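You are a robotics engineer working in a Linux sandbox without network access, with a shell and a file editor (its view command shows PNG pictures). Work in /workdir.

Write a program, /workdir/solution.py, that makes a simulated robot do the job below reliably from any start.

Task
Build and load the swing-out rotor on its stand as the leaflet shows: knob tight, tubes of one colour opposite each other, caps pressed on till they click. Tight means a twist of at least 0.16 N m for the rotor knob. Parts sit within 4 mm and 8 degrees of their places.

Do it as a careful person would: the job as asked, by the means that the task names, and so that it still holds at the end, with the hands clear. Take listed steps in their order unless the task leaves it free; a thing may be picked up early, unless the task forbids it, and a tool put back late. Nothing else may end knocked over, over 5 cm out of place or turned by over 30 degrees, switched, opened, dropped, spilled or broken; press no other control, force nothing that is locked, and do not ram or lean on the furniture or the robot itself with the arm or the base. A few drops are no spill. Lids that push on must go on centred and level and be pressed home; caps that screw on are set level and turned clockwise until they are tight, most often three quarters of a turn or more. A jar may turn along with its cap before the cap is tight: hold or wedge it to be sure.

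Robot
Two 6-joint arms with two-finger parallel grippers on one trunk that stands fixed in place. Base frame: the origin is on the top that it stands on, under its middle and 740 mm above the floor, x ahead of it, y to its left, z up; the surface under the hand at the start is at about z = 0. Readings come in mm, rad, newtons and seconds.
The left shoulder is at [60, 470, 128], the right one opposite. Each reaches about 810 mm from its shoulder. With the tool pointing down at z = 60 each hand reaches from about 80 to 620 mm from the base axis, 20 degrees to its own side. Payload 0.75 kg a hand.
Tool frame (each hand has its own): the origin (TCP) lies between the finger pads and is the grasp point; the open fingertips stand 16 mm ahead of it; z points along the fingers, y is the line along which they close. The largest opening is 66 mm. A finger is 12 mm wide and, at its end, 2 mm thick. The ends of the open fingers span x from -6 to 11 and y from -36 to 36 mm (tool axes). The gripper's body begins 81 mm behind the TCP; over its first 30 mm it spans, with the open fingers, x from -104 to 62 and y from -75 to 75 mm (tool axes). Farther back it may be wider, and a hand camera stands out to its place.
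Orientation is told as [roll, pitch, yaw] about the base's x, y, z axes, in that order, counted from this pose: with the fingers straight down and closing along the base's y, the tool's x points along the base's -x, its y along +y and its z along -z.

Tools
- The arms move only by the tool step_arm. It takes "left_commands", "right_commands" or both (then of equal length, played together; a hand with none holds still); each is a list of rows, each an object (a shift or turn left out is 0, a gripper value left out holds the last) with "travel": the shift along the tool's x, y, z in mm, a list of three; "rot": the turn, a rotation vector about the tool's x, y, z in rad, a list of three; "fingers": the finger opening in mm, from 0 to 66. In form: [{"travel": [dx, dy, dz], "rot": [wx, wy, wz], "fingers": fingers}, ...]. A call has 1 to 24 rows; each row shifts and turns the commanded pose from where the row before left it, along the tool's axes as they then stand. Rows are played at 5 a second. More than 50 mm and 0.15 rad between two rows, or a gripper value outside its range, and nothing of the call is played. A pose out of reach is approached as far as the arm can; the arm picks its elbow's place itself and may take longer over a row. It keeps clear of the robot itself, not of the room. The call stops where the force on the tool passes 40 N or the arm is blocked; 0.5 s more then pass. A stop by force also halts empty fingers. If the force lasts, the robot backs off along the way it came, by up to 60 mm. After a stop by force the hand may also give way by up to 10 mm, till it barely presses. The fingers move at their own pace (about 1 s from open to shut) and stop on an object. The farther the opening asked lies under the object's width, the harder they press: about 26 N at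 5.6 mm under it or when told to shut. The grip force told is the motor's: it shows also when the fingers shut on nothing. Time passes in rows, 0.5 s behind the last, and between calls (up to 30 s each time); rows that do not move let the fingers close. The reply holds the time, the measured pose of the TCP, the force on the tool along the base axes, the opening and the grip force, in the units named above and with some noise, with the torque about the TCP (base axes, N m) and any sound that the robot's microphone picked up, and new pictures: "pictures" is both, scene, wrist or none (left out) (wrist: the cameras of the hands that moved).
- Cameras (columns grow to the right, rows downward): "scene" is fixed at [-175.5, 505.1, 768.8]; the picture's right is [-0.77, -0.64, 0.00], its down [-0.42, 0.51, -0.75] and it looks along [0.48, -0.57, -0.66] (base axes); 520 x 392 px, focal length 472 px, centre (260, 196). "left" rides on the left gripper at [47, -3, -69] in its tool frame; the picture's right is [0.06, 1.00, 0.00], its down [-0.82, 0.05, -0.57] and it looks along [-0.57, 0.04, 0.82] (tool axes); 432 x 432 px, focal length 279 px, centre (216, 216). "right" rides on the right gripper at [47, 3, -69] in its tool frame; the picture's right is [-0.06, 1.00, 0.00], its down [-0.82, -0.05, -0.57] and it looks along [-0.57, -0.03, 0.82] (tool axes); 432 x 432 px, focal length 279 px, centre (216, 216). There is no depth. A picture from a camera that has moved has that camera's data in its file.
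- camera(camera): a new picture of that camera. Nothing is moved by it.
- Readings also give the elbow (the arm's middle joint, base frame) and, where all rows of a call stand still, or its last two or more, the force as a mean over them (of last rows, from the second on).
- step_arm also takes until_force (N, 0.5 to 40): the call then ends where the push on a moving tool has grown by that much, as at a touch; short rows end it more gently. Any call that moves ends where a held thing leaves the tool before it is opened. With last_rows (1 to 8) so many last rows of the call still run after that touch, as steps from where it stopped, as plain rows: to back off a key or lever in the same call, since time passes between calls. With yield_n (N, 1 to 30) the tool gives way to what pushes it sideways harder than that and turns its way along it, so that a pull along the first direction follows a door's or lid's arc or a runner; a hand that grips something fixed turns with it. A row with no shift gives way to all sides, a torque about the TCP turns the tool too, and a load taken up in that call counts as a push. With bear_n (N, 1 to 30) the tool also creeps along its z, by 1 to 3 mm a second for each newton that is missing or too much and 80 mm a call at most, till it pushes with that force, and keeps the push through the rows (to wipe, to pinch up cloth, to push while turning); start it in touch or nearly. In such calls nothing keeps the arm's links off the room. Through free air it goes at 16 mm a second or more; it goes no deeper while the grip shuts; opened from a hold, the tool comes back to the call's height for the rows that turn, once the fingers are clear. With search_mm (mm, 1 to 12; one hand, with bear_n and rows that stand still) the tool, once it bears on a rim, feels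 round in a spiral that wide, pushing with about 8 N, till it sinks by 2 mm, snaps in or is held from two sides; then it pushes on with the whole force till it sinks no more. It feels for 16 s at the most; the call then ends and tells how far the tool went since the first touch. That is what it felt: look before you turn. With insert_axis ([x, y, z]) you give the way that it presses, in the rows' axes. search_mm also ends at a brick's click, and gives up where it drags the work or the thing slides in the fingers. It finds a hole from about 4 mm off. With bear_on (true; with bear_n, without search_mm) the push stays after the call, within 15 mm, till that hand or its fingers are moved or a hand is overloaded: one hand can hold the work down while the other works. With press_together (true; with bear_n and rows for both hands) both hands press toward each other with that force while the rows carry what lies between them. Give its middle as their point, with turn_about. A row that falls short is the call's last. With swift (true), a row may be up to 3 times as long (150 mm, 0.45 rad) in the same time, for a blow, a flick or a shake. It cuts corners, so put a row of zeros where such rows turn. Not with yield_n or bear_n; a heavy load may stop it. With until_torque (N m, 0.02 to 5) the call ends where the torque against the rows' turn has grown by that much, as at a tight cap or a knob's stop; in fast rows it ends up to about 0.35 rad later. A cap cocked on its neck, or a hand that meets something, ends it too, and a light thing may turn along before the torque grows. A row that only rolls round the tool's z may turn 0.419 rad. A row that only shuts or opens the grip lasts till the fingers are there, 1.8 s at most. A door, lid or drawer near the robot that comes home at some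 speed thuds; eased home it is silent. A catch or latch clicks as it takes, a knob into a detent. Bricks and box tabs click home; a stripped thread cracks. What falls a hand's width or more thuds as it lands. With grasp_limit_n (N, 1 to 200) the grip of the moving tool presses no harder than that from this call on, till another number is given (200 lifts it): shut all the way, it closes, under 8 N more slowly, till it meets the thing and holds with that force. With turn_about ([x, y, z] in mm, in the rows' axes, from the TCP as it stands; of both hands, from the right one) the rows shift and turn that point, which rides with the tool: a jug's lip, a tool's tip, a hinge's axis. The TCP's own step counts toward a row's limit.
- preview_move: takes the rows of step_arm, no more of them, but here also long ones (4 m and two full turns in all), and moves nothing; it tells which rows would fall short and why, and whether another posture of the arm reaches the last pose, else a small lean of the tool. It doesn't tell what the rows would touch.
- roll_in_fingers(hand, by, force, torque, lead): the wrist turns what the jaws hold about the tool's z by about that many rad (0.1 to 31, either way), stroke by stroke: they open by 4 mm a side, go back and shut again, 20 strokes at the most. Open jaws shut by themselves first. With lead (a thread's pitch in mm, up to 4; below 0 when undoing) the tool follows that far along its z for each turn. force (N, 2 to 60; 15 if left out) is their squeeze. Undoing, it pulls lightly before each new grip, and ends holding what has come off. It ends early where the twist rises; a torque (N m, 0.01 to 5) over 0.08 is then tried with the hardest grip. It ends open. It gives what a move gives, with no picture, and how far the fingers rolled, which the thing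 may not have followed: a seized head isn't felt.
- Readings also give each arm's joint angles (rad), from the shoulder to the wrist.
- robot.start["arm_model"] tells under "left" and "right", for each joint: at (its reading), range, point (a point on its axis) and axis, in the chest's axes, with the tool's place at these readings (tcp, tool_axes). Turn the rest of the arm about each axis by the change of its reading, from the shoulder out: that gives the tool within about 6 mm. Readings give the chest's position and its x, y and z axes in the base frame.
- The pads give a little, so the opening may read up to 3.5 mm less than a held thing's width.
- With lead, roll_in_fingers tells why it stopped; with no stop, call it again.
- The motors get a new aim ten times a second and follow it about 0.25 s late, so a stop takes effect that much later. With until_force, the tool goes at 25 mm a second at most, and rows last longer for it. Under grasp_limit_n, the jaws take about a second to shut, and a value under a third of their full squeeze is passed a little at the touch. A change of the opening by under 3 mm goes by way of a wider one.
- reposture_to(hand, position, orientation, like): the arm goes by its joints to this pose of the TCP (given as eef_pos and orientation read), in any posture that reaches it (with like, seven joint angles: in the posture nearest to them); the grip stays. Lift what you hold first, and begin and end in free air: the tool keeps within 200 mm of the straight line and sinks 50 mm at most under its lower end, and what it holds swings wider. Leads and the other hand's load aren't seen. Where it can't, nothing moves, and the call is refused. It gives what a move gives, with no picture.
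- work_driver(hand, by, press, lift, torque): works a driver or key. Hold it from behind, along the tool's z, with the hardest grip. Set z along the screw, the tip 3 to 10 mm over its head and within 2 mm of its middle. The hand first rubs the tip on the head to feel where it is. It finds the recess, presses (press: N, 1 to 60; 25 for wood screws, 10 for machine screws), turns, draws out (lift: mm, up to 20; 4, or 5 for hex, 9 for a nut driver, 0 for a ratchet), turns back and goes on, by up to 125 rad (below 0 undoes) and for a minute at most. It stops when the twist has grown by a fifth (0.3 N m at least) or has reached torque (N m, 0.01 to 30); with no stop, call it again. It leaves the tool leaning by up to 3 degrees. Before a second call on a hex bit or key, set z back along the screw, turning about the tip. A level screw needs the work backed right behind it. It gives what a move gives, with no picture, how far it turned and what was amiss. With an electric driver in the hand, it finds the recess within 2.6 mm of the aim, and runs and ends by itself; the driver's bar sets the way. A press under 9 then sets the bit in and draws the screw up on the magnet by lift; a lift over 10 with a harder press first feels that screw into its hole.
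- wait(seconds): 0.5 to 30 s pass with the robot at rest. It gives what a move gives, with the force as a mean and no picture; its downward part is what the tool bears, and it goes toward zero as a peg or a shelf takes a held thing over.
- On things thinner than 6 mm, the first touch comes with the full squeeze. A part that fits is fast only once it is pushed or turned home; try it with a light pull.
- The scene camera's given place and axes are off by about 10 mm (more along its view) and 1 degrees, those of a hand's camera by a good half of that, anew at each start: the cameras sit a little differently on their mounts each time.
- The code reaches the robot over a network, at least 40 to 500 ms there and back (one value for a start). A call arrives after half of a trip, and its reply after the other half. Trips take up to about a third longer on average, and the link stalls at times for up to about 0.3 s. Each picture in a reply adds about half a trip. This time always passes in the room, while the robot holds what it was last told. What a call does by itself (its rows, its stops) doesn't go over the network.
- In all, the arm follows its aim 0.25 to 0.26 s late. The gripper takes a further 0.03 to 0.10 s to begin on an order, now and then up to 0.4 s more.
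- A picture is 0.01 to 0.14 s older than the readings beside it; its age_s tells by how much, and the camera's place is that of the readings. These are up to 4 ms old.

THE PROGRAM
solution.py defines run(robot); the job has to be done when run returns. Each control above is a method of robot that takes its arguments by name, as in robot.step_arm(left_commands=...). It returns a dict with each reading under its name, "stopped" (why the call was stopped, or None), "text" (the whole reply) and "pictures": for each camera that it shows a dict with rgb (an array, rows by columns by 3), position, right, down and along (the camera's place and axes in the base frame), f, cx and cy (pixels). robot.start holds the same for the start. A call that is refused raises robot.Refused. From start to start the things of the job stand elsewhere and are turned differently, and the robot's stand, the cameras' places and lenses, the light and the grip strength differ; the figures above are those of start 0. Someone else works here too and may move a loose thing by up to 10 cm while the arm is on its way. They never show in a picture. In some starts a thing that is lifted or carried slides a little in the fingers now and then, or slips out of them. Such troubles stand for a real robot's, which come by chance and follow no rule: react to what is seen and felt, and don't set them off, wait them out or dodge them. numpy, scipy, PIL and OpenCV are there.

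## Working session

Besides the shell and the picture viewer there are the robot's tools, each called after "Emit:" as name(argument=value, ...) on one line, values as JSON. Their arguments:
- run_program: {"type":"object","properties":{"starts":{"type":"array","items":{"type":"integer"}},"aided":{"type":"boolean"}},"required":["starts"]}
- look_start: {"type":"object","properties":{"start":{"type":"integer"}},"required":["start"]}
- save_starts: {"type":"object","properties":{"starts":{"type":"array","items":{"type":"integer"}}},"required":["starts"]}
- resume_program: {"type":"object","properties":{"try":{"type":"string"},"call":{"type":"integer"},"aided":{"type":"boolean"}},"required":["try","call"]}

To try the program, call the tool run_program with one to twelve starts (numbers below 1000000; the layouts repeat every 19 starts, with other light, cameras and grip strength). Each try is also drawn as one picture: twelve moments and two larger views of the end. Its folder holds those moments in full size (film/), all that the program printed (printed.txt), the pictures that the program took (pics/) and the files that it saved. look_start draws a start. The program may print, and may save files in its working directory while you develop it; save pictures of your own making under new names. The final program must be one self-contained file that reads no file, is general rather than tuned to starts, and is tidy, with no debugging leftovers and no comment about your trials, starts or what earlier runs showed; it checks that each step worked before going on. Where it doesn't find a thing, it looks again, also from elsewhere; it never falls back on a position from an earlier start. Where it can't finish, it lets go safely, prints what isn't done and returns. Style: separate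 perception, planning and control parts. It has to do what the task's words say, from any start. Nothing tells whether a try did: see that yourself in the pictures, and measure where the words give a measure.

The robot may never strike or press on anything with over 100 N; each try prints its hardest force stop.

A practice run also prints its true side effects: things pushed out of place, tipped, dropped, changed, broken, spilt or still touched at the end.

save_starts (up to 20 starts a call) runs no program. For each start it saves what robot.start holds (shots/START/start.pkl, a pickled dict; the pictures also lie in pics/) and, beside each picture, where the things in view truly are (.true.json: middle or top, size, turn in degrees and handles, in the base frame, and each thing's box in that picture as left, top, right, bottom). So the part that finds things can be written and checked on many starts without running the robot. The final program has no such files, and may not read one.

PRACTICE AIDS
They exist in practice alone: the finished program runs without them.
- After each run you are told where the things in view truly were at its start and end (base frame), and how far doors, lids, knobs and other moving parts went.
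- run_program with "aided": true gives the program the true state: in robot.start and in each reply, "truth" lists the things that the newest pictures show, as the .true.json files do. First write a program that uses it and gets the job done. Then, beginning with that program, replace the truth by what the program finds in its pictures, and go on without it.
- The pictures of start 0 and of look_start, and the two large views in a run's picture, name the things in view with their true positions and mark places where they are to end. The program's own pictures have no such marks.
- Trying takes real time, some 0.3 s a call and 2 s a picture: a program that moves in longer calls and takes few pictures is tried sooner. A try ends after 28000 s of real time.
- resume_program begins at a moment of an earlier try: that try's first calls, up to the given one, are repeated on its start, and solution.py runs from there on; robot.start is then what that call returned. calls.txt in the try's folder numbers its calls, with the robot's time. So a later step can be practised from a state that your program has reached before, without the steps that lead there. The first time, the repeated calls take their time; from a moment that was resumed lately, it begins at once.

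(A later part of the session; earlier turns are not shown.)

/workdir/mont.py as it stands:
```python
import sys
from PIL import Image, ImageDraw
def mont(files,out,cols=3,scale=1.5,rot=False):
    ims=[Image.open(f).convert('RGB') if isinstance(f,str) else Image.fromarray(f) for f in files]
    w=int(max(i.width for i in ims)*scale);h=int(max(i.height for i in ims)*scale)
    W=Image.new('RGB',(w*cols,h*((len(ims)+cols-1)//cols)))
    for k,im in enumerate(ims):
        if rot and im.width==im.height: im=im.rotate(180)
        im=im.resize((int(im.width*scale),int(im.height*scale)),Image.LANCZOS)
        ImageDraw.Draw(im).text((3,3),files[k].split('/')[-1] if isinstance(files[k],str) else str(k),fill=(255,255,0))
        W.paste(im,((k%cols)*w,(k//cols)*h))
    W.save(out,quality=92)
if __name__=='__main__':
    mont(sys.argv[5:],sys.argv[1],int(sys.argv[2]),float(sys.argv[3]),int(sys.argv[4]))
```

```bash
cd /workdir && cat src/60_control.py src/70_job.py dev/shim.py
```

```text
# ======================================================================================
# Control
# ======================================================================================

class LagModel:
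    """Learns how far each joint comes to rest from its command, through weight and friction."""

    def __init__(self):
        # For each joint: sag per load, friction, friction per load, and a slowly wandering rest.
        self.terms = np.zeros((6, 4))
        self.terms[1:3, 0] = 0.002, 0.004
        self.terms[:, 1] = -0.004, -0.005, -0.007, -0.001, -0.002, -0.005
        self.doubt = np.tile(np.diag([0.002, 0.002, 0.001, 0.002]) ** 2, (6, 1, 1))

    @staticmethod
    def _causes(chain, joints, way):
        upper, fore, tool = chain.frames(joints)
        wrist = apply(fore, [300, 0, 0])
        masses = [(8.2, apply(upper, [40, 0, 205])), (5.2, apply(fore, [140, 0, 0])),
                  (6.9, apply(tool, [-12, 0, -108]))]
        load = np.zeros(6)
        for joint, pivot, borne in ((1, upper[:3, 3], masses), (2, fore[:3, 3], masses[1:]), (4, wrist, masses[2:])):
            load[joint] = sum(weight * np.cross(UP, at - pivot) @ upper[:3, 1] for weight, at in borne) / 1000
        return np.column_stack([load, way, way * np.abs(load), np.ones(6)])

    def lag(self, chain, joints, way):
        return (self._causes(chain, joints, way) * self.terms).sum(axis=1)

    def learn(self, chain, joints, way, lag, travel):
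        self.doubt[:, 3, 3] += 0.001**2 + 0.003**2 * min(norm(travel), 1.0)
        for joint, causes in enumerate(self._causes(chain, joints, way)):
            if abs(way[joint]) > 0.99:
                gain = self.doubt[joint] @ causes / (causes @ self.doubt[joint] @ causes + 0.002**2)
                self.terms[joint] += gain * np.clip(lag[joint] - causes @ self.terms[joint], -0.03, 0.03)
                self.doubt[joint] -= np.outer(gain, causes @ self.doubt[joint])

    def load_changed(self):
        self.doubt[[1, 2, 4], 3, 3] += 0.006**2


class Arm:
    """Moves one arm in terms of joint angles and true poses."""

    ROWS_PER_CALL = 24
    STILL = {"travel": [0.0, 0.0, 0.0]}
    SOFTNESS = np.array([12, 5.5, 4, 12, 8, 20]) * 1e-6  # of the joints, in rad for each N mm

    def __init__(self, robot, side):
        self.robot, self.side = robot, side
        self.model = ArmModel(robot.start, side)
        self.told = self.model.readings.chain
        self.lags = LagModel()
        self.way = np.zeros(6)  # which way each joint moved last
        self.load = None  # the part in the fingers
        self.hold = np.eye(4)  # its pose in tool axes
        self.clicks = 0
        self._read(robot.start)
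        self.command = self.joints.copy()  # the motors' aim
        self.relabel = np.zeros(6)  # how far from that aim the robot counts its rows since a stop
        self.command_known = False

    @property
    def tool(self):
        return self.model.chain.tool(self.joints)

    @property
    def balls(self):
        return arm_balls(self.model.chain, self.joints, self.opening)

    def _read(self, reply):
        self.reply = reply
        self.joints = self.model.readings.joints(reply)
        self.opening = reply[self.side + "_gripper_width"]
        self.twist = reply[self.side + "_torque"][2]
        self.clicks += any(sound in str(reply.get("heard")) for sound in ("click", "snap"))
        if self.load:
            self.load.pose = self.tool @ self.hold

    def _step(self, rows, **options):
        lag = self.joints - self.command
        self._read(self.robot.step_arm(**{self.side + "_commands": rows}, **options))
        self.command_known &= not self.reply["stopped"] and "out of reach" not in self.reply["text"]
        if self.reply["stopped"]:
            self.command, self.relabel = self.joints - lag, lag
        if self.load and not self.grips(self.load.shape):
            name, self.load = self.load.shape.name, None
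            raise Trouble(f"the {name} slipped out of the fingers")
        if self.reply["stopped"] and "torque grew" not in self.reply["text"]:
            raise Trouble(f"the {self.side} arm was stopped: {self.reply['stopped']}")

    def grips(self, shape):
        return -7 < self.opening - HANDLING[shape].width < 3

    def take_hold_of_command(self):
        """Gives the arm, in free air, an absolute command from which relative rows can be counted."""
        if not self.command_known:
            command = self._command_for(self.joints)
            try:
                self._read(self.robot.reposture_to(**self.model.readings.posture_request(command)))
            except self.robot.Refused:
                return
            self.command, self.relabel, self.command_known = command, np.zeros(6), True

    def _command_for(self, joints):
        return np.clip(joints - self.lags.lag(self.told, joints, self.way), Chain.LOWER - 0.03, Chain.UPPER + 0.03)

    def send(self, commands, **options):
        """Plays joint commands as they are, one row each; tells whether all were played."""
        for first in range(0, len(commands), self.ROWS_PER_CALL):
            batch = np.array(commands[first:first + self.ROWS_PER_CALL])
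            tools = self.told.tool(np.vstack([self.command, batch]) + self.relabel)
            steps = [difference(inverse(a) @ b, np.eye(4)) for a, b in zip(tools, tools[1:])]
            try:
                self._step([{"travel": step[:3].tolist(), "rot": step[3:].tolist()} for step in steps], **options)
            finally:
                if not self.reply["stopped"]:
                    self.command = batch[-1]
            if self.reply["stopped"]:
                return False
        return True

    def follow(self, postures, pace=40.0, free=True):
        """Goes through postures at up to pace mm a row; in free air it learns its lag."""
        start = self.joints
        corners = np.vstack([start, postures])
        fine = np.vstack([start] + [np.linspace(a, b, 21)[1:] for a, b in zip(corners, corners[1:])])
        tools = self.told.tool(fine)
        spin = Rotation.from_matrix(tools[1:, :3, :3] @ tools[:-1, :3, :3].transpose(0, 2, 1)).magnitude()
        effort = np.maximum(norm(np.diff(tools[:, :3, 3], axis=0)), 330 * spin)
        progress = np.r_[0, np.cumsum(effort + 1e-6)]
        strides = [0.3 * pace]
        while sum(strides) < progress[-1]:
            strides.insert(len(strides) // 2, min(0.3 + 0.35 * (len(strides) // 2), 1) * pace)
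        stops = np.cumsum(strides) * progress[-1] / sum(strides)
        commands, last = [self.command], start
        for joints in np.column_stack([np.interp(stops, progress, column) for column in fine.T]):
            self.way = np.clip(self.way + (joints - last) / 0.0012, -1, 1)
            command, last = self._command_for(joints), joints
            step = difference(self.told.tool(command), self.told.tool(commands[-1]))
            pieces = math.ceil(max(norm(step[:3]) / 48, norm(step[3:]) / 0.144, 1e-9))
            commands += list(np.linspace(commands[-1], command, pieces + 1)[1:])
        self.send(commands[1:])
        if free and self.command_known:
            self.lags.learn(self.told, self.joints, self.way, self.joints - self.command, self.joints - start)

    def glide(self, tool, pace=20.0, free=True):
        """Moves the tool along a straight line."""
        start = self.tool
        step = difference(tool, start)
        shares = np.linspace(0, 1, 2 + int(norm(step[:3]) / 6))[1:]
        postures = self.model.chain.solve(np.array([nudge(start, share * step) for share in shares]))
        if Chain.slack(postures).min() < -0.03:
            raise NoWay(f"a pose is out of the {self.side} arm's reach")
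        self.follow(postures, pace, free)

    def roll(self, angle, stride=0.4, **options):
        """Rolls the hand about its fingers' line; tells whether it got all the way."""
        self.way[5] = np.sign(angle)
        goal = self.command + [0, 0, 0, 0, 0, angle]
        return self.send(np.linspace(self.command, goal, math.ceil(abs(angle) / stride) + 1)[1:], **options)

    def bear_down(self, force):
        """Winds the soft joints up until the tool presses straight down with about this force."""
        torques = self.told.jacobian(self.joints)[2] * -force
        self.way = np.where(np.abs(torques) > 200, np.sign(torques), self.way)
        self.send(np.linspace(self.command, self._command_for(self.joints) + self.SOFTNESS * torques, 4)[1:])

    def grip(self, opening):
        self._step([{"fingers": float(min(opening, WIDE_OPEN))}, self.STILL])

    def look(self):
        self._step([self.STILL], pictures="wrist")
        return View(self.model, self.reply)


# ======================================================================================
# The job
# ======================================================================================

class Job:
    """Works through the leaflet, one part at a time, and looks again whenever a step goes wrong."""

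    MOST_STEPS = 70
    MOST_TROUBLES = 16

    def __init__(self, robot):
        self.robot = robot
        self.arms = [Arm(robot, side) for side in SIDES]
        self.scene = Scene([arm.model for arm in self.arms])
        self.planner = Planner(self.scene, self.arms)
        self.hands = Hands(self.scene, self.planner)

    def take_stock(self):
        """Finds all parts, if need be by looking into the corners that the survey leaves out."""
        scene = self.scene
        views = self.hands.survey()
        if scene.stand is None:
            scene.learn(views)
        else:
            scene.update(views)
        visited = []
        while scene.missing() and len(visited) < 6:
            note('missing', [s.name for s in scene.missing()])  #dbg
            corner = self.planner.blind_spot(scene.unseen_floor(views), visited)
            visited.append(corner)
            views += self.hands.look_at(corner[None], 3, 290, 60 * DEG)
            scene.update(views)
        note('STOCK', [(p.shape.name, *p.middle.round().astype(int).tolist(), round(lean(p.pose) / DEG)) for p in scene.loose()])  #dbg
        if scene.missing():
            raise Trouble("not found: " + ", ".join(shape.name for shape in scene.missing()))

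    def next_transfer(self):
        """What to do next, or None when the job is done."""
        for part in self.scene.unfastened():
            offset = next(offsets[0] for shapes, _, offsets in LEAFLET_STEPS if part.shape in shapes)
            way = self.planner.transfer(part, part.seat.pose @ offset, part.seat)
            if way is None:
                raise NoWay(f"the {part.shape.name} cannot be gripped")
            return way
        places = self.scene.open_places()
        return self.planner.next_transfer(places) if places else None

    def work(self, stock_known=False):
        troubles = 0
        for _ in range(self.MOST_STEPS):
            way = None
            try:
                if not stock_known:
                    self.hands.stand_clear()
                    self.take_stock()
                    stock_known = True
                way = self.next_transfer()
                if way is None:
                    return
                self.hands.carry_out(way)
            except (Trouble, self.robot.Refused) as trouble:
                print("Trouble:", trouble)
                stock_known, troubles = False, troubles + 1
                if way:
                    self.planner.mishaps[way.arm] += [way.part.pose @ way.grasp, way.goal @ way.grasp]
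                if troubles > self.MOST_TROUBLES:
                    return

    def undone(self):
        """What is left to do, in words."""
        counts = [(shape.number - len(self.scene.mounted(shape)), shape) for shapes, _, _ in LEAFLET_STEPS for shape in shapes]
        return ([f"{count} x {shape.name} not in place" for count, shape in counts if count]
                + [f"{part.shape.name} not fastened" for part in self.scene.unfastened()])


def run(robot):
    job = Job(robot)
    try:
        job.work()
    finally:
        with suppress(Trouble, robot.Refused):
            job.hands.stand_clear()
        print("Not done: " + "; ".join(job.undone()) if job.undone() else "The rotor is built and loaded.")


# ---- development shim ----
import pickle as _pk, time as _time, traceback as _tb, zlib as _z
class _Rec:
    def __init__(s,r):
        s._r=r;s.start=r.start;s.Refused=r.Refused;s.f=open('log.pkl','wb');s.n=0;s._dump('start',{},r.start)
    def _dump(s,name,kw,o):
        o=dict(o);P={}
        for k,p in (o.get('pictures') or {}).items():
            p=dict(p);p['rgb']=cv2.imencode('.webp',np.ascontiguousarray(p['rgb']),[cv2.IMWRITE_WEBP_QUALITY,101])[1];P[k]=p
        o['pictures']=P;_pk.dump((name,kw,o),s.f);s.f.flush()
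    def __getattr__(s,name):
        def call(**kw):
            _checkpoint(s.n)
            try: o=getattr(s._r,name)(**kw)
            except s.Refused as e:
                print('  !! refused',name,e);s._dump(name,kw,{'refused':str(e)});raise
            s.n+=1;s._dump(name,kw,o);s.last=o
            ex=[l[:260] for l in o['text'].split('\n') if not l.startswith(('left_','right_','clock','chest','left joints','right joints','hardest','stops so'))]
            if ex: print('  !!',s.n,name,ex)
            return o
        return call
def note(*a):
    print(f'[{_REC.n} {_time.time()-_T0:.0f}s]',*[' '.join(f'{y:.1f}' for y in x.ravel()).join('()') if isinstance(x,np.ndarray) else f'{x:.2f}' if isinstance(x,float) else str(x).replace('np.float64','') for x in a])
U6=np.array([1,1,1,1/DEG,1/DEG,1/DEG])
def snap(tag,views,shape,pose,others,size=256):
    if not views: return
    p=Part(shape,pose);R=[];others=[o for o in others if o.shape is not shape or norm(o.middle-p.middle)>15]
    for v in views:
        uv,d=v.project(p.middle);h=min(max(p.size*1.2,45)*v.focal/max(d,20),216);uv=np.clip(uv,h,432-h);k=size/2/h
        A=np.array([[k,0,size/2-k*uv[0]],[0,k,size/2-k*uv[1]]])
        im=cv2.warpAffine(v.rgb,A,(size,size),flags=cv2.INTER_CUBIC);im=(255*(im/255.)**.7).astype(np.uint8)
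        for q in visible_outline(shape,pose,v,in_the_way(p,others,v))[1]: cv2.circle(im,tuple(np.round((A@np.r_[q,1])*16).astype(int).tolist()),12,(255,0,255),-1,cv2.LINE_AA,4)
        im=im[::-1,::-1,::-1].copy();cv2.putText(im,f'{_REC.n} {tag}',(2,size-4),0,.45,(0,255,255),1,cv2.LINE_AA);R.append(im)
    cv2.imwrite(f's{_REC.n:04}_{tag}_{shape.name[:3]}.jpg',np.vstack(R))
_JOB=None;_CK=open('state.pkl','wb');_floor=[None]
_init=Job.__init__
def _init2(s,r):
    global _JOB
    _init(s,r);_JOB=s
Job.__init__=_init2
def _checkpoint(n):
    j=_JOB
    if j is None or j.scene.stand is None: return
    ix=lambda p:j.scene.things.index(p) if p in j.scene.things else None
    S=dict(n=n,things=[(p.shape.name,p.pose,ix(p.seat),{k:v for k,v in vars(p).items() if k not in('shape','pose','seat')}) for p in j.scene.things],
      arms=[dict(errors=a.model.errors,told=a.model.told_mount,colour=a.model.table_colour,terms=a.lags.terms,doubt=a.lags.doubt,load=ix(a.load),v={k:getattr(a,k) for k in('way','hold','command','command_known','relabel')}) for a in j.arms])
    if _floor[0] is not j.scene.floor: _floor[0]=j.scene.floor;S['floor']=j.scene.floor.astype(np.int16)
    _pk.dump(S,_CK);_CK.flush()
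def _restore(robot,S):
    robot.n=S['n']
    robot.start.setdefault('arm_model',S['start']['arm_model'])
    st=robot.start;robot.start=S['start'];j=Job(robot);robot.start=st
    SH={s.name:s for s in list(globals().values())+list(TUBES) if isinstance(s,Shape)}
    j.scene.things[:]=[Part(SH[t[0]],t[1]) for t in S['things']]
    for p,t in zip(j.scene.things,S['things']): p.seat=None if t[2] is None else j.scene.things[t[2]];vars(p).update(t[3])
    j.scene.stand=j.scene.all_of(STAND)[0];j.scene.floor=S['floor']*1.
    for a,d in zip(j.arms,S['arms']):
        a.model.set_errors(d['errors']);a.model.table_colour=d['colour'];a.lags.terms=d['terms'];a.lags.doubt=d['doubt'];a.load=None if d['load'] is None else j.scene.things[d['load']];vars(a).update(d['v']);a._read(st)
    return j
_T0=_time.time()
Job.MOST_TROUBLES=6
np.set_printoptions(suppress=True,linewidth=200)
_run=run
def run(robot):
    global _REC
    _REC=_Rec(robot)
    try: _run(_REC)
    except BaseException as e: print('CRASH',' < '.join(f'{f.name}:{f.lineno}' for f in _tb.extract_tb(e.__traceback__)[::-1]),repr(e))
    print('real',round(_time.time()-_T0),'cpu',round(_time.process_time()))
    print(' '*2600)
```

```bash
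cd /workdir && cat src/65_skills.py
```

```text
# ======================================================================================
# Control: looking around and handling parts
# ======================================================================================

# Stations high above the table, as x, y, z and the hand's heading, tilt and roll in degrees.
SURVEY = {
    "left": [(330, 260, 270, 0, 0, -30), (370, 200, 240, 0, 0, -90), (330, 190, 270, -45, 5, -110), (380, 130, 260, 0, 0, -175),
             (270, 310, 280, 0, 0, -120), (220, 190, 280, 0, 0, -50), (200, 90, 270, 0, 0, 10), (330, 70, 250, 0, 0, 50),
             (350, 60, 230, -55, 25, 50), (310, 80, 260, 0, -10, -20), (330, 60, 230, -70, 25, 0), (240, 30, 270, -70, 5, -40),
             (280, -60, 240, -65, 30, 100), (260, 100, 220, 0, 25, -30)],
    "right": [(370, -420, 270, 0, 0, 0), (380, -390, 240, 0, 0, -55), (350, -370, 270, 0, -14, -115), (390, -410, 230, 10, 15, 10),
              (380, -300, 280, 0, -3, 75), (380, -240, 270, 30, 8, 120), (300, -220, 280, 45, -8, 135), (360, -170, 240, 0, 0, 90),
              (330, -190, 270, 45, -12, 0), (350, -170, 220, 90, 22, -80), (330, -160, 270, 0, 0, -40), (280, -110, 270, 60, 0, -160),
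              (190, -130, 280, 70, -8, -165), (220, -150, 270, 0, 0, 20), (260, -30, 230, 60, 25, -75), (280, -20, 260, 65, 15, 50),
              (340, -40, 230, 50, 20, -110)],
}
PARKING = {"left": (330, 330, 300, 0, 0, -25), "right": (370, -410, 300, 0, 0, 10)}


def station_pose(x, y, z, *angles):
    return shift(x, y, z) @ hand_attitude(*np.multiply(angles, DEG))


class Hands:
    """What the two arms can do together."""

    # Shifts (mm) and turns (degrees) that are tried in turn when a part does not slide in.
    FUMBLES = [(0, 0, 0), (0, 0, 0), (1.2, 0, 2), (-1.2, 0, -2), (0, 1.2, -2), (0, -1.2, 2)]
    TIGHT = 0.3  # N m beyond the wrist's friction; well over the twist that the knob needs

    def __init__(self, scene, planner):
        self.scene, self.planner, self.arms = scene, planner, planner.arms

    # ---- moving and looking

    def travel(self, arm, joints, insist=True):
        if Chain.slack(joints) < -0.02:
            raise NoWay(f"a pose is out of the {arm.side} arm's reach")
        arm.take_hold_of_command()
        try:
            path = self.planner.path(arm, joints)
        except NoWay:
            if not insist:
                raise
            note('no way; parking the other arm')  #dbg
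            self.park(self.planner.partner(arm), insist=False)
            path = self.planner.path(arm, joints)
        arm.follow(path, 30 if arm.load else 45)

    def travel_to(self, arm, tool, insist=True):
        self.travel(arm, arm.model.chain.solve(tool), insist)

    def park(self, arm, insist=True):
        self.travel_to(arm, station_pose(*PARKING[arm.side]), insist)

    def look(self, arm):
        view = arm.look()
        view.screens = [self.planner.partner(arm).balls]
        return view

    def look_with_both(self):
        return [self.look(arm) for arm in self.arms]

    def survey(self):
        """Pictures of the whole table."""
        for arm in self.arms:
            self.park(arm)
        views = []
        for arm in self.arms:
            for station in SURVEY[arm.side]:
                with suppress(NoWay):
                    self.travel_to(arm, station_pose(*station))
                    views.append(self.look(arm))
            self.park(arm)
        return views

    def look_at(self, points, count, distance, elevation, ignore=()):
        """Pictures of some points from several sides."""
        views = []
        for _ in range(count):
            choices = [(cost, arm, joints) for arm in self.arms for cost, joints in self.planner.viewpoints(
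                arm, points, distance, elevation, [self.planner.partner(arm).balls], ignore, [view.eye for view in views])[:1]]
            if choices:
                _, arm, joints = min(choices, key=lambda choice: choice[0])
                with suppress(NoWay):
                    self.travel(arm, joints)
                    views.append(self.look(arm))
        return views

    # ---- gripping and letting go

    def grasp(self, way):
        arm, part = way.arm, way.part
        note('TAKE', part.shape.name, part.middle, 'lean', round(lean(part.pose) / DEG), arm.side, 'tilt', round(math.acos(-way.grasp[2, 2]) / DEG), 'cost', way.cost, 'to', way.goal[:3, 3])  #dbg
        lookout = self.planner.lookout(way)
        if lookout is None:
            self.park(self.planner.partner(arm))
        else:
            self.travel(self.planner.partner(arm), lookout)
        self.travel_to(arm, part.pose @ way.grasp @ shift(z=-STANDOFF))
        views = self.look_with_both()
        fit = self.scene.fit_loose(part, [views[self.arms.index(arm)]])
        note(' refit', difference(fit.pose, part.pose) * U6, fit.support, fit.evidence); snap('take', views, part.shape, fit.pose, self.scene.things)  #dbg
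        note(' others', [(p.shape.name, round(f.support, 2), f.evidence) for p in self.scene.loose() for f in [self.scene.fit_loose(p, views)] if f.support < .5 and f.evidence > 15])  #dbg
        if fit.support < 0.45 or norm(Part(part.shape, fit.pose).middle - part.middle) > 8:
            raise Trouble(f"the {part.shape.name} is not where it was")
        part.pose = fit.pose
        tool = part.pose @ way.grasp
        arm.grip(HANDLING[part.shape].width + 16)
        arm.glide(tool @ shift(z=-22))
        arm.glide(tool, 10)
        note(' at grasp', difference(arm.tool, tool) * U6)  #dbg
        if norm(difference(arm.tool, tool)[:3]) > 7:
            raise Trouble(f"the fingers did not get round the {part.shape.name}")
        arm.grip(0)
        note(' closed', arm.opening, arm.reply[arm.side + '_finger_force'], difference(arm.tool, tool) * U6)  #dbg
        if not arm.grips(part.shape):
            raise Trouble(f"the fingers missed the {part.shape.name}")
        arm.load, arm.hold = part, inverse(arm.tool) @ part.pose
        arm.lags.load_changed()

    def lift(self, arm):
        part = arm.load
        along = part.pose[:3, 2] if lean(part.pose) < 0.2 else UP
        arm.glide(shift(*lift_for(part) * along) @ arm.tool, 12)

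    def let_go(self, arm):
        """Opens the fingers and draws them back."""
        arm.load = None
        arm.lags.load_changed()
        arm.grip(max(arm.opening, 20) + 17)
        for retreat in (arm.tool @ shift(z=-STANDOFF), shift(z=STANDOFF) @ arm.tool):
            with suppress(NoWay):
                arm.glide(retreat)
                break
        arm.grip(WIDE_OPEN)

    def observe_load(self, arm):
        """Measures how the part sits in the fingers."""
        part, views = arm.load, self.look_with_both()
        fit = self.scene.fit_held(part, arm.tool, views)
        note('  held', difference(inverse(arm.tool) @ fit.pose, arm.hold) * U6, round(fit.support, 2), fit.evidence, arm.opening); snap('held', views, part.shape, fit.pose, self.scene.things)  #dbg
        if fit.support > 0.35:
            part.pose, arm.hold = fit.pose, inverse(arm.tool) @ fit.pose
        return views

    # ---- putting parts in their places

    def carry_to(self, arm, pose, pace=10.0, free=True):
        """Moves the held part straight to a pose; returns how far off it ends."""
        arm.glide(pose @ inverse(arm.hold), pace, free)
        note('  moved', round(pose[2, 3], 1), difference(arm.load.pose, pose) * U6, 'F', arm.reply[arm.side + '_force'])  #dbg
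        return arm.load.foot - pose[:3, 3]

    def bring_over(self, way):
        """Carries the part over its goal; returns the transfer as corrected by what is seen there."""
        arm = way.arm
        if way.seat and way.part.shape is KNOB:
            wrist = arm.model.chain.solve(way.goal @ inverse(arm.hold))[5]
            way = replace(way, goal=way.goal @ turn("z", wrist + WRIST_STROKE))
        self.travel_to(arm, shift(z=way.hover) @ way.goal @ inverse(arm.hold))
        views = self.observe_load(arm)
        if way.seat:
            on_seat = inverse(way.seat.pose) @ way.goal
            self.scene.refit_mounted(way.seat, views)
            way = replace(way, goal=way.seat.pose @ on_seat)
        if norm(difference(inverse(arm.hold), way.grasp)[3:]) > 7 * DEG:
            name, way = way.part.shape.name, None if way.part.shape is KNOB and way.seat else self.planner.adapted(way)
            if way is None:
                raise NoWay(f"the {name} has turned too far in the fingers")
            self.travel_to(arm, shift(z=way.hover) @ way.goal @ inverse(arm.hold))
            self.observe_load(arm)
        return way

    def put_down(self, way):
        way = self.bring_over(way)
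        self.carry_to(way.arm, shift(z=way.hover - 20) @ way.goal)
        self.carry_to(way.arm, shift(z=-1.5) @ way.goal, 5, free=False)
        self.let_go(way.arm)
        way.part.pose = way.goal
        fit = self.scene.fit_loose(way.part, self.look_with_both())
        note(' PUT', difference(fit.pose, way.goal) * U6, fit.support)  #dbg
        if fit.support < 0.45:
            raise Trouble(f"the {way.part.shape.name} did not stay where it was put")
        way.part.pose = fit.pose

    def slide_in(self, arm, goal):
        """Lowers the held part into its place; tells whether it went all the way."""
        handling = HANDLING[arm.load.shape]
        for _ in range(3):
            self.carry_to(arm, shift(z=handling.hover - 8) @ goal)
            if norm(self.carry_to(arm, shift(z=handling.entry + 4) @ goal, 8)[:2]) < 1.3:
                break
            self.carry_to(arm, shift(z=handling.hover) @ goal)
        for height in sorted({max(handling.entry - 11, handling.release), min(handling.entry, 16), handling.release}, reverse=True):
            if self.carry_to(arm, shift(z=height) @ goal, 8, free=False)[2] > 7:
                return False
        self.observe_load(arm)
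        if arm.load.foot[2] - goal[2, 3] > handling.release + 3.5:
            self.carry_to(arm, shift(z=handling.release - 3) @ goal, 8, free=False)
        return arm.load.foot[2] - goal[2, 3] < handling.release + 5

    def insert(self, way):
        way = self.bring_over(way)
        for x, y, spin in self.FUMBLES:
            if self.slide_in(way.arm, shift(x, y) @ way.goal @ turn("z", spin * DEG)):
                return way
            note(' BLOCKED')  #dbg
            self.carry_to(way.arm, shift(z=way.hover) @ way.goal, free=False)
            way = self.bring_over(way)
        raise Trouble(f"the {way.part.shape.name} does not go into its place")

    def screw_down(self, arm):
        """Turns the gripped knob clockwise, stroke by stroke; tells whether it became tight."""
        friction = 0.12
        for _ in range(10):
            if arm.roll(WRIST_STROKE - arm.joints[5], 0.15, until_torque=0.2):
                friction = min(arm.twist, friction + 0.04)
                note('stroke', arm.twist, arm.load.foot - self.scene.stand.foot)  #dbg
            else:
                for _ in range(12):
                    arm.roll(0.035)
                    note(' step', arm.twist, friction)  #dbg
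                    if arm.twist > max(friction, 0.08) + self.TIGHT:
                        return True
            knob, arm.load = arm.load, None
            arm.grip(52)
            arm.roll(-WRIST_STROKE - arm.joints[5])
            arm.load, arm.hold = knob, inverse(arm.tool) @ knob.pose
            arm.grip(0)
        return False

    def press_home(self, arm, clicks):
        """Presses the gripped cap harder and harder; tells whether it clicked."""
        for force in (12, 17, 22, 27, 32):
            if arm.clicks == clicks:
                arm.bear_down(force)
                note(' press', force, arm.load.foot - arm.load.seat.foot, arm.reply[arm.side + '_force'])  #dbg
        arm.bear_down(0)
        return arm.clicks > clicks

    def finish_mounting(self, way, clicks):
        """Fastens the gripped part if it needs that, lets go, and sees whether it sits right."""
        arm, part = way.arm, way.part
        part.seat = way.seat
        if part.shape is KNOB:
            part.fastened = self.screw_down(arm)
        if part.shape is CAP:
            part.fastened = self.press_home(arm, clicks)
        self.let_go(arm)
        views = self.look_with_both()
        for _ in range(2):
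            part.pose, part.seat = way.goal, None
            if self.scene.settle_on(part, way.seat, views, 0.45) and part.seat:
                part.fastened &= part.foot[2] - way.goal[2, 3] < 2.5
                return
            views = self.look_at(part.top[None], 3, 200, 45 * DEG, [part])
        part.fastened = False
        raise Trouble(f"the {part.shape.name} does not sit right")

    def carry_out(self, way):
        """Takes a part to its goal; if that fails with the part in hand, puts it back."""
        arm, origin = way.arm, way.part.pose
        self.grasp(way)
        clicks = arm.clicks
        if way.part.seat is None:
            try:
                self.lift(arm)
                if way.seat is None:
                    return self.put_down(way)
                way = self.insert(way)
            except Trouble as trouble:
                note('TROUBLE in hand' if arm.load else 'TROUBLE', trouble)  #dbg
                if arm.load:
                    self.put_away(replace(way, goal=origin, seat=None))
                raise
        self.finish_mounting(way, clicks)

    def put_away(self, way):
        """Leaves the held part at the goal of this transfer, or else anywhere on the table."""
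        with suppress(NoWay):
            way.arm.glide(shift(z=20) @ way.arm.tool)
        for goal in [way.goal] + self.planner.resting_goals(way.part):
            choice = self.planner.adapted(replace(way, goal=goal))
            with suppress(NoWay):
                if choice:
                    return self.put_down(choice)

    def stand_clear(self):
        """Frees both hands and parks them."""
        for arm in self.arms:
            if arm.opening < WIDE_OPEN - 3:
                self.let_go(arm)
        for arm in self.arms:
            self.park(arm)
```

```bash
cd /workdir && ls; ls runs 2>/dev/null | tail -20; cat dev/p.sh dev/snaps.py dev/lib.py dev/sum.py dev/ed.py build.sh
```

```text
__pycache__
bak
build.sh
dev
exp
mont.py
pics
runs
shots
solution.py
src
start0
tagm.py
v
008_start17
008_start18
008_start2
008_start8
009_start15
009_start5
010_start17
011_start17
012_start17
013_start17
014_start15
014_start2
014_start3
014_start6
015_start15
015_start17
015_start2
015_start4
015_start6
015_start9
#!/bin/bash
# p.sh RUN lo hi [grep-regex] [exclude-regex]
awk -v lo=$2 -v hi=$3 '{if(match($0,/^\[[0-9]+/)){n=substr($0,2,RLENGTH-1)+0} if(n>=lo&&n<=hi&&$0!~/^ *$/)print}' /workdir/runs/$1/printed.txt | sed -E 's/^\[([0-9]+) [0-9]+s\] +/\1 /' | grep -E "${4:-.}" | grep -vE "${5:-others \[\]}" | cut -c1-${W:-130}
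import sys,glob,re;sys.path.insert(0,'/workdir')
from mont import mont
import numpy as np
from PIL import Image
d=glob.glob(f'/workdir/runs/{sys.argv[1]}')[0];lo,hi=int(sys.argv[2]),int(sys.argv[3]);pat=sys.argv[4] if len(sys.argv)>4 else ''
F=[f for f in sorted(glob.glob(d+'/s[0-9]*.jpg')) if lo<=int(f.split('/')[-1][1:5])<=hi and re.search(pat,f.split('/')[-1])]
print(len(F));mont([np.array(Image.open(f)) for f in F[:16]],'/workdir/v/m.jpg',min(len(F),8),.7 if len(F)>6 else 1)
import sys,glob,pickle,time,os
os.chdir('/workdir');sys.path[:0]=['dev','.','exp']
from log import readlog;from mont import mont
for f in sorted(glob.glob('src/*.py')): exec(compile(open(f).read(),f,'exec'))
np.set_printoptions(suppress=True,linewidth=200,precision=2)
def survey(st,cal=True):
    L=readlog(f'00[78]_start{st}');start=L[0][2]
    M={s:ArmModel(start,s) for s in SIDES}
    V=[View(M[s],e[2]) for e in L[1:] for s in e[2]['pictures']]
    T={}
    for e in L:
        for t in e[2].get('truth') or []: T[(t['name'],tuple(t['centre']))]=t
    f=f'exp/c{st}.pkl';P=None
    if cal and os.path.exists(f):
        E,J,P=pickle.load(open(f,'rb'))
        for s in SIDES:M[s].set_errors(E[s])
        for v,j in zip(V,J):v.jitter=j;v.place()
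    elif cal:
        lm=Landmarks(V);calibrate(list(M.values()),V,[lm],(20,10,5,3,2,1,1,.7,.5,.5,.5));P=lm.sure_points();pickle.dump(({s:M[s].errors for s in SIDES},[v.jitter for v in V],P),open(f,'wb'))
    for m in M.values(): learn_table_colour(m,V)
    return M,V,P,list(T.values())
NAME={'rotor':ROTOR,'brass collar':COLLAR,'rotor knob':KNOB,'rotor bucket':BUCKET,'tube adapter':ADAPTER,'red sample tube':TUBES[0],'blue sample tube':TUBES[1],'bucket cap':CAP}
def true_parts(T): return [Part(NAME[t['name']],shift(*t['centre'][:2],t['foot_top_z'][0])@turn('z',t['yaw']*DEG)) for t in T if t['tilt']<10]
def crop(v,parts,others=(),c=None,half=None,size=240,gam=.7,rot=False):
    p=parts[0];uv,d=v.project(p.middle if c is None else np.array(c,float));h=(half or p.size*1.15)*v.focal/d;k=size/2/h
    A=np.array([[k,0,size/2-k*uv[0]],[0,k,size/2-k*uv[1]]])
    im=cv2.warpAffine(v.rgb,A,(size,size),flags=cv2.INTER_CUBIC);im=(255*(im/255.)**gam).astype(np.uint8)
    for p,col in zip(parts,[(255,0,0),(0,255,0),(255,0,255),(0,255,255)]*9):
        for q in visible_outline(p.shape,p.pose,v,in_the_way(p,others,v))[1]: cv2.circle(im,tuple(np.round((A@np.r_[q,1])*16).astype(int).tolist()),12,col,-1,cv2.LINE_AA,4)
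    return im[::-1,::-1].copy()
def full(v,parts,others=(),k=1.5,gam=.7):
    im=cv2.resize(v.rgb,None,fx=k,fy=k,interpolation=cv2.INTER_CUBIC);im=(255*(im/255.)**gam).astype(np.uint8)
    for p,col in zip(parts,[(255,0,0),(0,255,0),(255,0,255),(0,255,255)]*9):
        for q in visible_outline(p.shape,p.pose,v,in_the_way(p,others,v))[1]: cv2.circle(im,tuple(np.round(((q+.5)*k-.5)*16).astype(int).tolist()),12,col,-1,cv2.LINE_AA,4)
    return im[::-1,::-1].copy()
def show(ims,cols,f='v/m.jpg'): mont(ims,f,cols,1)
SH={s.name:s for s in (STAND,ROTOR,COLLAR,KNOB,BUCKET,ADAPTER,CAP,RACK,LEAFLET,WALL,TRUNK)+TUBES}
class Fake:
    def __init__(s,st): s.start=pickle.load(open(f'shots/{st}/start.pkl','rb'))
def world(st):
    E,J,K=pickle.load(open(f'exp/k{st}.pkl','rb'));r=Fake(st);A=[Arm(r,s) for s in SIDES]
    for a in A: a.model.set_errors(E[a.side])
    return A,[Part(SH[n],p) for n,p in K]+[Part(TRUNK,np.eye(4))]
U6=np.array([1,1,1,1/DEG,1/DEG,1/DEG])
def note(*a): print(*a)
def snap(*a): pass
def state(run,n=None,L=None):
    L=L or readlog(run);f=open(glob.glob(f'runs/{run}')[0]+'/state.pkl','rb');S={}
    try:
        while n is None or S.get('n')!=n: S.update(pickle.load(f))
    except EOFError: pass
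    S['start']=L[0][2];s=open('dev/shim.py').read();exec(s[s.index('def _restore'):s.index('_T0=_time')],globals())
    class R: start=dict(L[S['n']][2])
    j=_restore(R(),S);j.L=L;j.n=S['n'];return j
def views_at(j,*calls): return [View(a.model,j.L[c][2]) for c in calls for a in j.arms if a.side in j.L[c][2]['pictures']]
import sys,glob,re
for d in sorted(glob.glob(f'/workdir/runs/{sys.argv[1]}')):
    out=[];last=None;n=''
    for l in open(d+'/printed.txt'):
        l=l.rstrip();m=re.match(r'\[(\d+) \d+s\] (.*)',l)
        if m:
            n,t=m.groups()
            if t.startswith('TAKE'): out.append(t.split()[1][:3]+('*' if re.search(r' (-?0\.\d|[12]\d\.[058])\)$',t) and not re.search(r' 2[0-9]\.\d\)$',t) else ''))
            elif re.match(r' ?(BLOCKED|gone|missing|no way|TROUBLE in|NB)',t): out.append(f'[{n} {t.strip()[:70]}]')
        elif '!!' in l:
            t=re.sub(r'stopped in row \d+ |; the commanded pose.*|step_arm |[\[\]\'"]|, approached as far as the arm can|hand','',l.strip()[3:])
            out.append('snap' if t.endswith('heard: snap') and len(t)<18 else '<'+t[:int(sys.argv[2]) if len(sys.argv)>2 else 60]+'>')
        elif l.strip(): out.append(f'{{{n} {l[:150]}}}')
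    print(d.split('/')[-1],' '.join(out),'\n')
def sub(f,*pairs):
    import glob
    f=glob.glob(f'/workdir/src/{f}*')[0] if f.isdigit() else f
    s=open(f).read()
    for a,b in zip(pairs[::2],pairs[1::2]):
        assert a in s,(f,a);s=s.replace(a,b)
    open(f,'w').write(s)
def between(f,a,b,new):
    import glob
    f=glob.glob(f'/workdir/src/{f}*')[0] if f.isdigit() else f
    s=open(f).read();i=s.index(a);j=s.index(b,i+1) if b else len(s)
    open(f,'w').write(s[:i]+new+s[j:])
#!/bin/bash
cd /workdir
if [ "$1" = final ]; then cat src/*.py | grep -v '#dbg$' > solution.py; else cat src/*.py $1 dev/shim.py > solution.py; fi
python -m py_compile solution.py && wc -l solution.py
```

```bash
cd /workdir && dev/p.sh 015_start4 235 300; python dev/snaps.py 015_start4 249 290
```

```text
236 SETTLE knob (0.3 0.3 -0.6) 0.33 0.81 94
236 TAKE bucket (233.7 -380.6 45.3) lean 0 right tilt 0 cost 1.46 to (297.7 -70.8 20.6)
241 refit (0.9 1.4 -0.3 -0.0 -0.0 2.4) 0.82 99
244 at grasp (-0.2 0.7 -0.5 -0.1 0.0 0.1)
245 closed 36.90 32.90 (-0.3 0.6 -1.7 -0.1 0.2 0.1)
249 held (0.1 0.1 -0.3 0.3 0.0 0.2) 0.74 138 36.40
249 seat rotor (-0.3 0.1 -0.1 0.0 0.0 -0.0) 0.80 272
250 moved 107.60 (0.6 0.2 -0.8 -0.2 -0.1 0.2) F [5.4, 8.1, 1.0]
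251 moved 99.60 (0.2 0.4 -0.0 -0.1 -0.0 0.3) F [4.9, 7.4, 0.8]
252 moved 84.60 (0.5 0.1 0.7 0.2 0.0 0.1) F [4.5, 6.9, 0.9]
253 moved 36.60 (-0.0 -0.3 0.1 0.1 0.1 -0.1) F [0.5, 0.5, 0.5]
254 moved 20.60 (0.6 0.1 9.4 0.4 -0.2 -0.1) F [-0.5, -3.2, 16.8]
254 BLOCKED
255 moved 115.60 (0.6 -0.8 -0.1 -0.0 -0.2 -0.1) F [-3.1, -7.3, -3.9]
258 held (-1.7 -0.3 0.3 0.3 -1.1 -0.1) 0.76 138 36.40
258 seat rotor (-0.1 -0.4 -0.0 -0.0 0.0 -0.2) 0.78 269
259 moved 107.50 (0.6 -0.4 -0.8 -0.0 0.1 0.3) F [1.4, 1.5, 1.3]
260 moved 99.50 (0.7 -0.2 -1.2 -0.0 0.0 -0.1) F [3.6, 4.7, 1.2]
261 moved 84.50 (0.7 0.6 1.4 0.1 -0.1 -0.0) F [2.9, 3.8, 0.3]
262 moved 36.50 (-0.4 -0.1 0.6 -0.1 0.1 0.2) F [1.0, 1.2, 2.1]
263 moved 20.50 (0.8 1.6 8.6 0.5 -0.3 0.5) F [1.5, -0.5, 14.2]
263 BLOCKED
264 moved 115.50 (0.3 0.2 0.5 0.1 -0.2 -0.2) F [-4.6, -7.5, -4.4]
267 held (1.0 0.2 -0.1 -0.0 0.7 0.2) 0.70 135 36.40
267 seat rotor (0.2 -0.1 0.1 -0.0 0.0 -0.6) 0.80 275
268 moved 107.60 (-1.0 0.0 -0.9 -0.1 0.3 0.2) F [1.6, 2.9, 1.8]
269 moved 99.60 (0.0 -1.0 0.6 -0.3 0.1 -0.0) F [5.8, 8.2, 1.0]
270 moved 84.60 (-0.0 -0.1 1.2 -0.1 -0.0 -0.2) F [4.7, 6.7, 0.8]
271 moved 36.60 (-0.7 0.9 0.2 0.1 -0.1 0.3) F [0.4, 1.3, 1.2]
272 moved 20.60 (1.2 1.7 7.6 0.3 -0.5 0.4) F [1.6, 1.1, 13.7]
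272 BLOCKED
273 moved 115.60 (0.8 -0.5 0.2 0.0 -0.1 -0.0) F [-2.0, -4.9, -4.2]
276 held (1.8 0.4 -0.3 -0.3 1.2 -0.7) 0.73 138 36.40
276 seat rotor (-0.0 0.0 0.1 0.0 0.0 -0.8) 0.79 272
277 moved 107.70 (0.5 0.1 -0.1 0.1 -0.1 0.1) F [6.6, 8.1, 1.3]
278 moved 99.70 (-0.6 -0.6 -0.3 -0.1 0.1 0.2) F [1.3, 0.6, -0.9]
279 moved 84.70 (0.6 -0.2 0.7 -0.2 -0.1 -0.1) F [1.2, 1.0, 1.8]
280 moved 36.70 (-0.2 0.0 -0.3 -0.2 0.0 -0.0) F [0.5, 0.8, 1.4]
281 moved 20.70 (0.6 2.5 9.3 0.7 -0.3 0.2) F [0.7, 0.9, 14.2]
281 BLOCKED
282 moved 115.70 (-0.1 -0.4 -0.8 0.0 -0.1 -0.2) F [-4.7, -6.8, -4.2]
285 held (0.0 -0.4 -0.6 0.2 -0.1 -0.6) 0.73 141 36.20
285 seat rotor (0.2 0.0 0.0 0.0 0.0 0.4) 0.81 268
286 moved 107.70 (0.2 -0.4 -0.3 -0.2 0.1 -0.0) F [0.5, 1.1, 1.5]
287 moved 99.70 (0.5 -1.4 -0.5 -0.3 0.0 -0.4) F [6.0, 7.0, 1.0]
288 moved 115.70 (-0.8 -0.6 0.5 -0.1 -0.1 0.0) F [0.2, -0.1, -4.7]
289 moved 107.70 (-0.4 0.5 0.0 0.2 -0.2 0.3) F [1.0, 4.0, 1.8]
290 moved 99.70 (0.6 0.9 0.2 0.2 -0.0 0.0) F [0.4, 0.7, 1.1]
291 moved 84.70 (0.5 -0.2 0.1 -0.1 0.1 -0.2) F [0.3, 1.9, 1.3]
292 moved 36.70 (0.2 0.1 -0.6 -0.0 0.1 -0.0) F [1.2, 0.0, 0.8]
293 moved 20.70 (1.1 1.7 9.7 0.6 -0.3 -0.0) F [-0.5, -0.7, 15.1]
293 BLOCKED
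294 moved 115.70 (-0.3 -0.5 3.0 0.1 -0.2 0.0) F [-2.4, -4.5, -4.4]
297 held (-0.2 0.0 -0.0 -0.1 -0.1 -0.5) 0.72 140 36.20
297 seat rotor (-0.1 0.1 0.2 0.0 0.0 -0.1) 0.80 267
298 moved 107.90 (0.2 0.3 0.4 0.1 0.2 -0.2) F [3.9, 7.2, 1.2]
299 moved 99.90 (0.6 -0.1 0.6 0.0 0.1 -0.1) F [4.9, 6.6, 1.2]
300 moved 84.90 (0.4 0.3 -1.1 0.1 -0.0 0.0) F [4.2, 6.2, 1.0]
5
```

View /workdir/v/m.jpg

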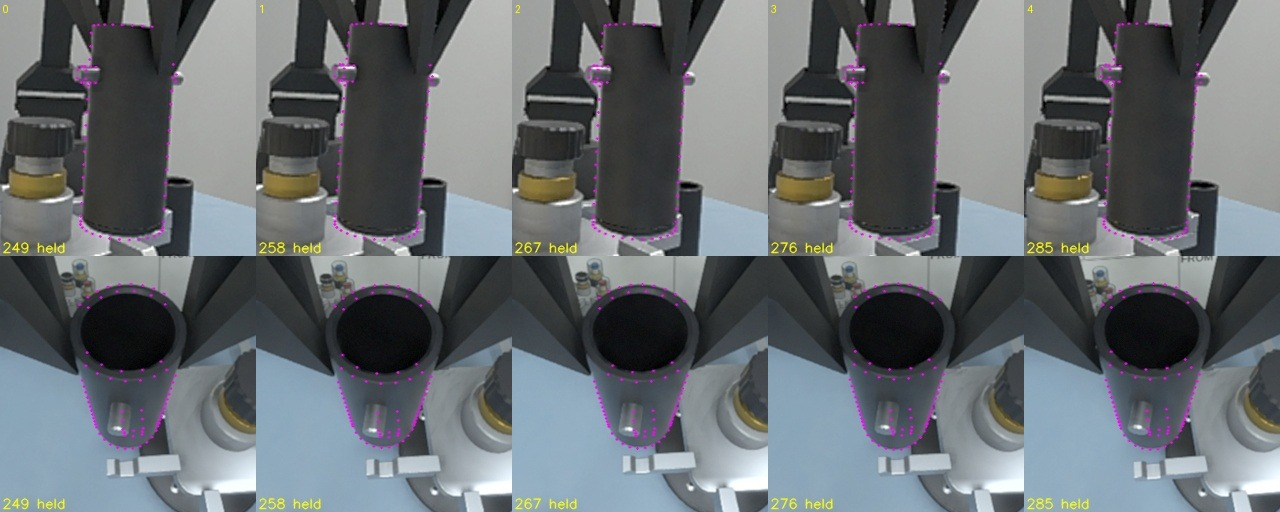

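View /workdir/start0/pics/000_scene.png

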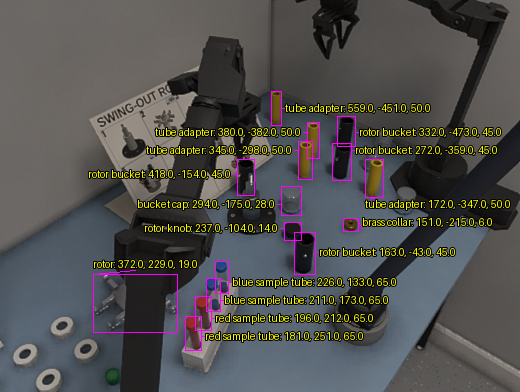

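```bash
cd /workdir && dev/p.sh 015_start4 580 640 'TAKE|held|seat|SETTLE|BLOCK|refit'; python dev/snaps.py 015_start4 590 640; cp v/m.jpg v/m1.jpg; dev/p.sh 015_start17 340 480 'TAKE|held|seat|SETTLE|BLOCK|refit';python dev/snaps.py 015_start17 430 479
```

```text
583 SETTLE bucket (-0.0 -0.1 -0.7) 0.52 0.72 141
583 TAKE adapter (327.5 -502.2 49.5) lean 0 right tilt 0 cost 1.21 to (300.5 -70.6 24.3)
587 refit (1.1 0.2 -0.1 0.0 -0.0 0.0) 0.89 87
596 held (0.3 0.2 -0.0 -0.1 0.1 -0.0) 0.81 118 28.20
596 seat bucket (-0.4 0.1 0.1 0.0 -0.0 0.3) 0.46 129
599 BLOCKED
603 held (-0.1 0.0 0.1 -0.1 0.0 -0.0) 0.77 118 28.20
603 seat bucket (-0.5 0.4 0.0 0.0 -0.0 -0.4) 0.47 129
606 BLOCKED
610 held (-0.3 0.1 -0.2 -0.1 -0.2 -0.0) 0.77 118 28.20
610 seat bucket (-0.3 0.3 0.1 0.0 -0.0 -0.3) 0.46 128
613 BLOCKED
617 held (0.5 0.0 -0.2 0.0 0.2 0.0) 0.81 118 28.20
617 seat bucket (-0.7 0.3 0.0 -0.0 -0.0 0.4) 0.45 128
620 BLOCKED
624 held (-0.2 0.0 -0.3 -0.1 -0.1 -0.0) 0.78 118 28.20
624 seat bucket (-1.5 0.2 0.1 0.0 0.0 0.5) 0.51 130
627 BLOCKED
631 held (-0.1 0.0 0.4 -0.0 0.0 0.0) 0.79 118 28.20
631 seat bucket (-1.4 0.0 0.1 0.0 0.0 0.1) 0.53 127
634 BLOCKED
638 held (0.2 -0.0 -0.2 0.1 0.0 0.0) 0.81 118 28.20
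638 seat bucket (-1.6 0.3 0.1 0.0 0.0 0.1) 0.51 128
7
347 held (-1.1 0.2 -0.7 -0.4 -0.8 0.4) 0.74 130 27.80
347 seat bucket (0.1 -0.2 -0.2 -0.0 0.0 0.6) 0.72 142
354 held (0.8 -0.0 0.1 0.1 0.7 -0.1) 0.76 53 27.80
359 SETTLE adapter (0.3 0.4 0.6) 0.36 0.84 92
359 TAKE adapter (267.8 -405.7 49.6) lean 0 right tilt 0 cost 1.24 to (329.3 -93.1 23.9)
363 refit (1.0 0.5 0.1 -0.0 -0.0 0.0) 0.93 87
372 held (-0.1 0.0 -0.8 0.7 -0.1 -0.0) 0.73 117 28.60
372 seat bucket (-0.4 0.1 -0.0 0.0 0.0 0.6) 0.79 139
382 held (-1.0 0.1 0.1 0.0 -0.6 -0.0) 0.70 50 28.60
387 SETTLE adapter (0.4 0.5 0.6) 0.50 0.57 92
387 TAKE adapter (221.4 -210.1 49.6) lean 0 right tilt 0 cost 1.19 to (403.4 -164.3 23.5)
391 refit (0.3 0.4 -0.0 -0.0 -0.0 0.0) 0.90 87
400 held (-0.1 0.1 -1.4 0.1 -0.4 0.0) 0.74 111 27.90
400 seat bucket (-0.5 -0.2 0.0 0.0 0.0 0.0) 0.44 102
403 BLOCKED
407 held (-1.3 -0.3 0.1 0.3 -0.8 0.0) 0.76 111 27.90
407 seat bucket (-0.4 0.7 0.0 0.0 0.0 0.4) 0.44 99
410 BLOCKED
414 held (-2.6 -0.5 -0.4 0.4 -1.7 0.1) 0.76 112 27.60
414 seat bucket (-0.7 0.2 0.0 0.0 0.0 0.1) 0.47 99
417 BLOCKED
421 held (-1.1 -0.2 -0.0 0.2 -0.7 0.0) 0.70 112 27.60
421 seat bucket (-1.6 -0.4 0.0 -0.0 -0.0 -0.1) 0.53 90
428 held (1.4 0.0 -0.3 -0.0 0.7 0.0) 0.74 51 27.50
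433 SETTLE adapter (-1.2 0.1 -0.2) 0.15 0.37 72
439 SETTLE adapter (-0.9 0.0 -0.9) 0.09 0.52 138
439 TAKE red tube (252.5 213.7 64.3) lean 1 left tilt 30 cost 2.55 to (399.6 -19.9 29.9)
443 refit (-1.5 -1.0 0.0 -0.4 0.6 -0.0) 0.83 55
451 held (-4.7 -0.2 2.7 0.1 -2.3 -0.2) 0.65 99 20.40
451 seat adapter (-0.2 -0.6 -0.0 0.0 0.0 0.0) 0.59 46
454 BLOCKED
458 held (-0.4 0.4 0.7 -0.2 0.1 0.2) 0.71 100 20.40
458 seat adapter (0.1 -0.2 -0.0 0.0 0.0 -0.0) 0.52 46
461 BLOCKED
465 held (1.9 0.2 -1.0 -0.0 1.3 0.1) 0.73 99 20.40
465 seat adapter (0.6 -0.5 -0.1 -0.0 0.0 0.0) 0.60 47
468 BLOCKED
472 held (1.4 0.1 -0.4 0.0 0.9 -0.0) 0.70 96 20.40
472 seat adapter (0.6 -0.3 -0.0 -0.0 -0.0 0.0) 0.57 46
478 BLOCKED
7
```

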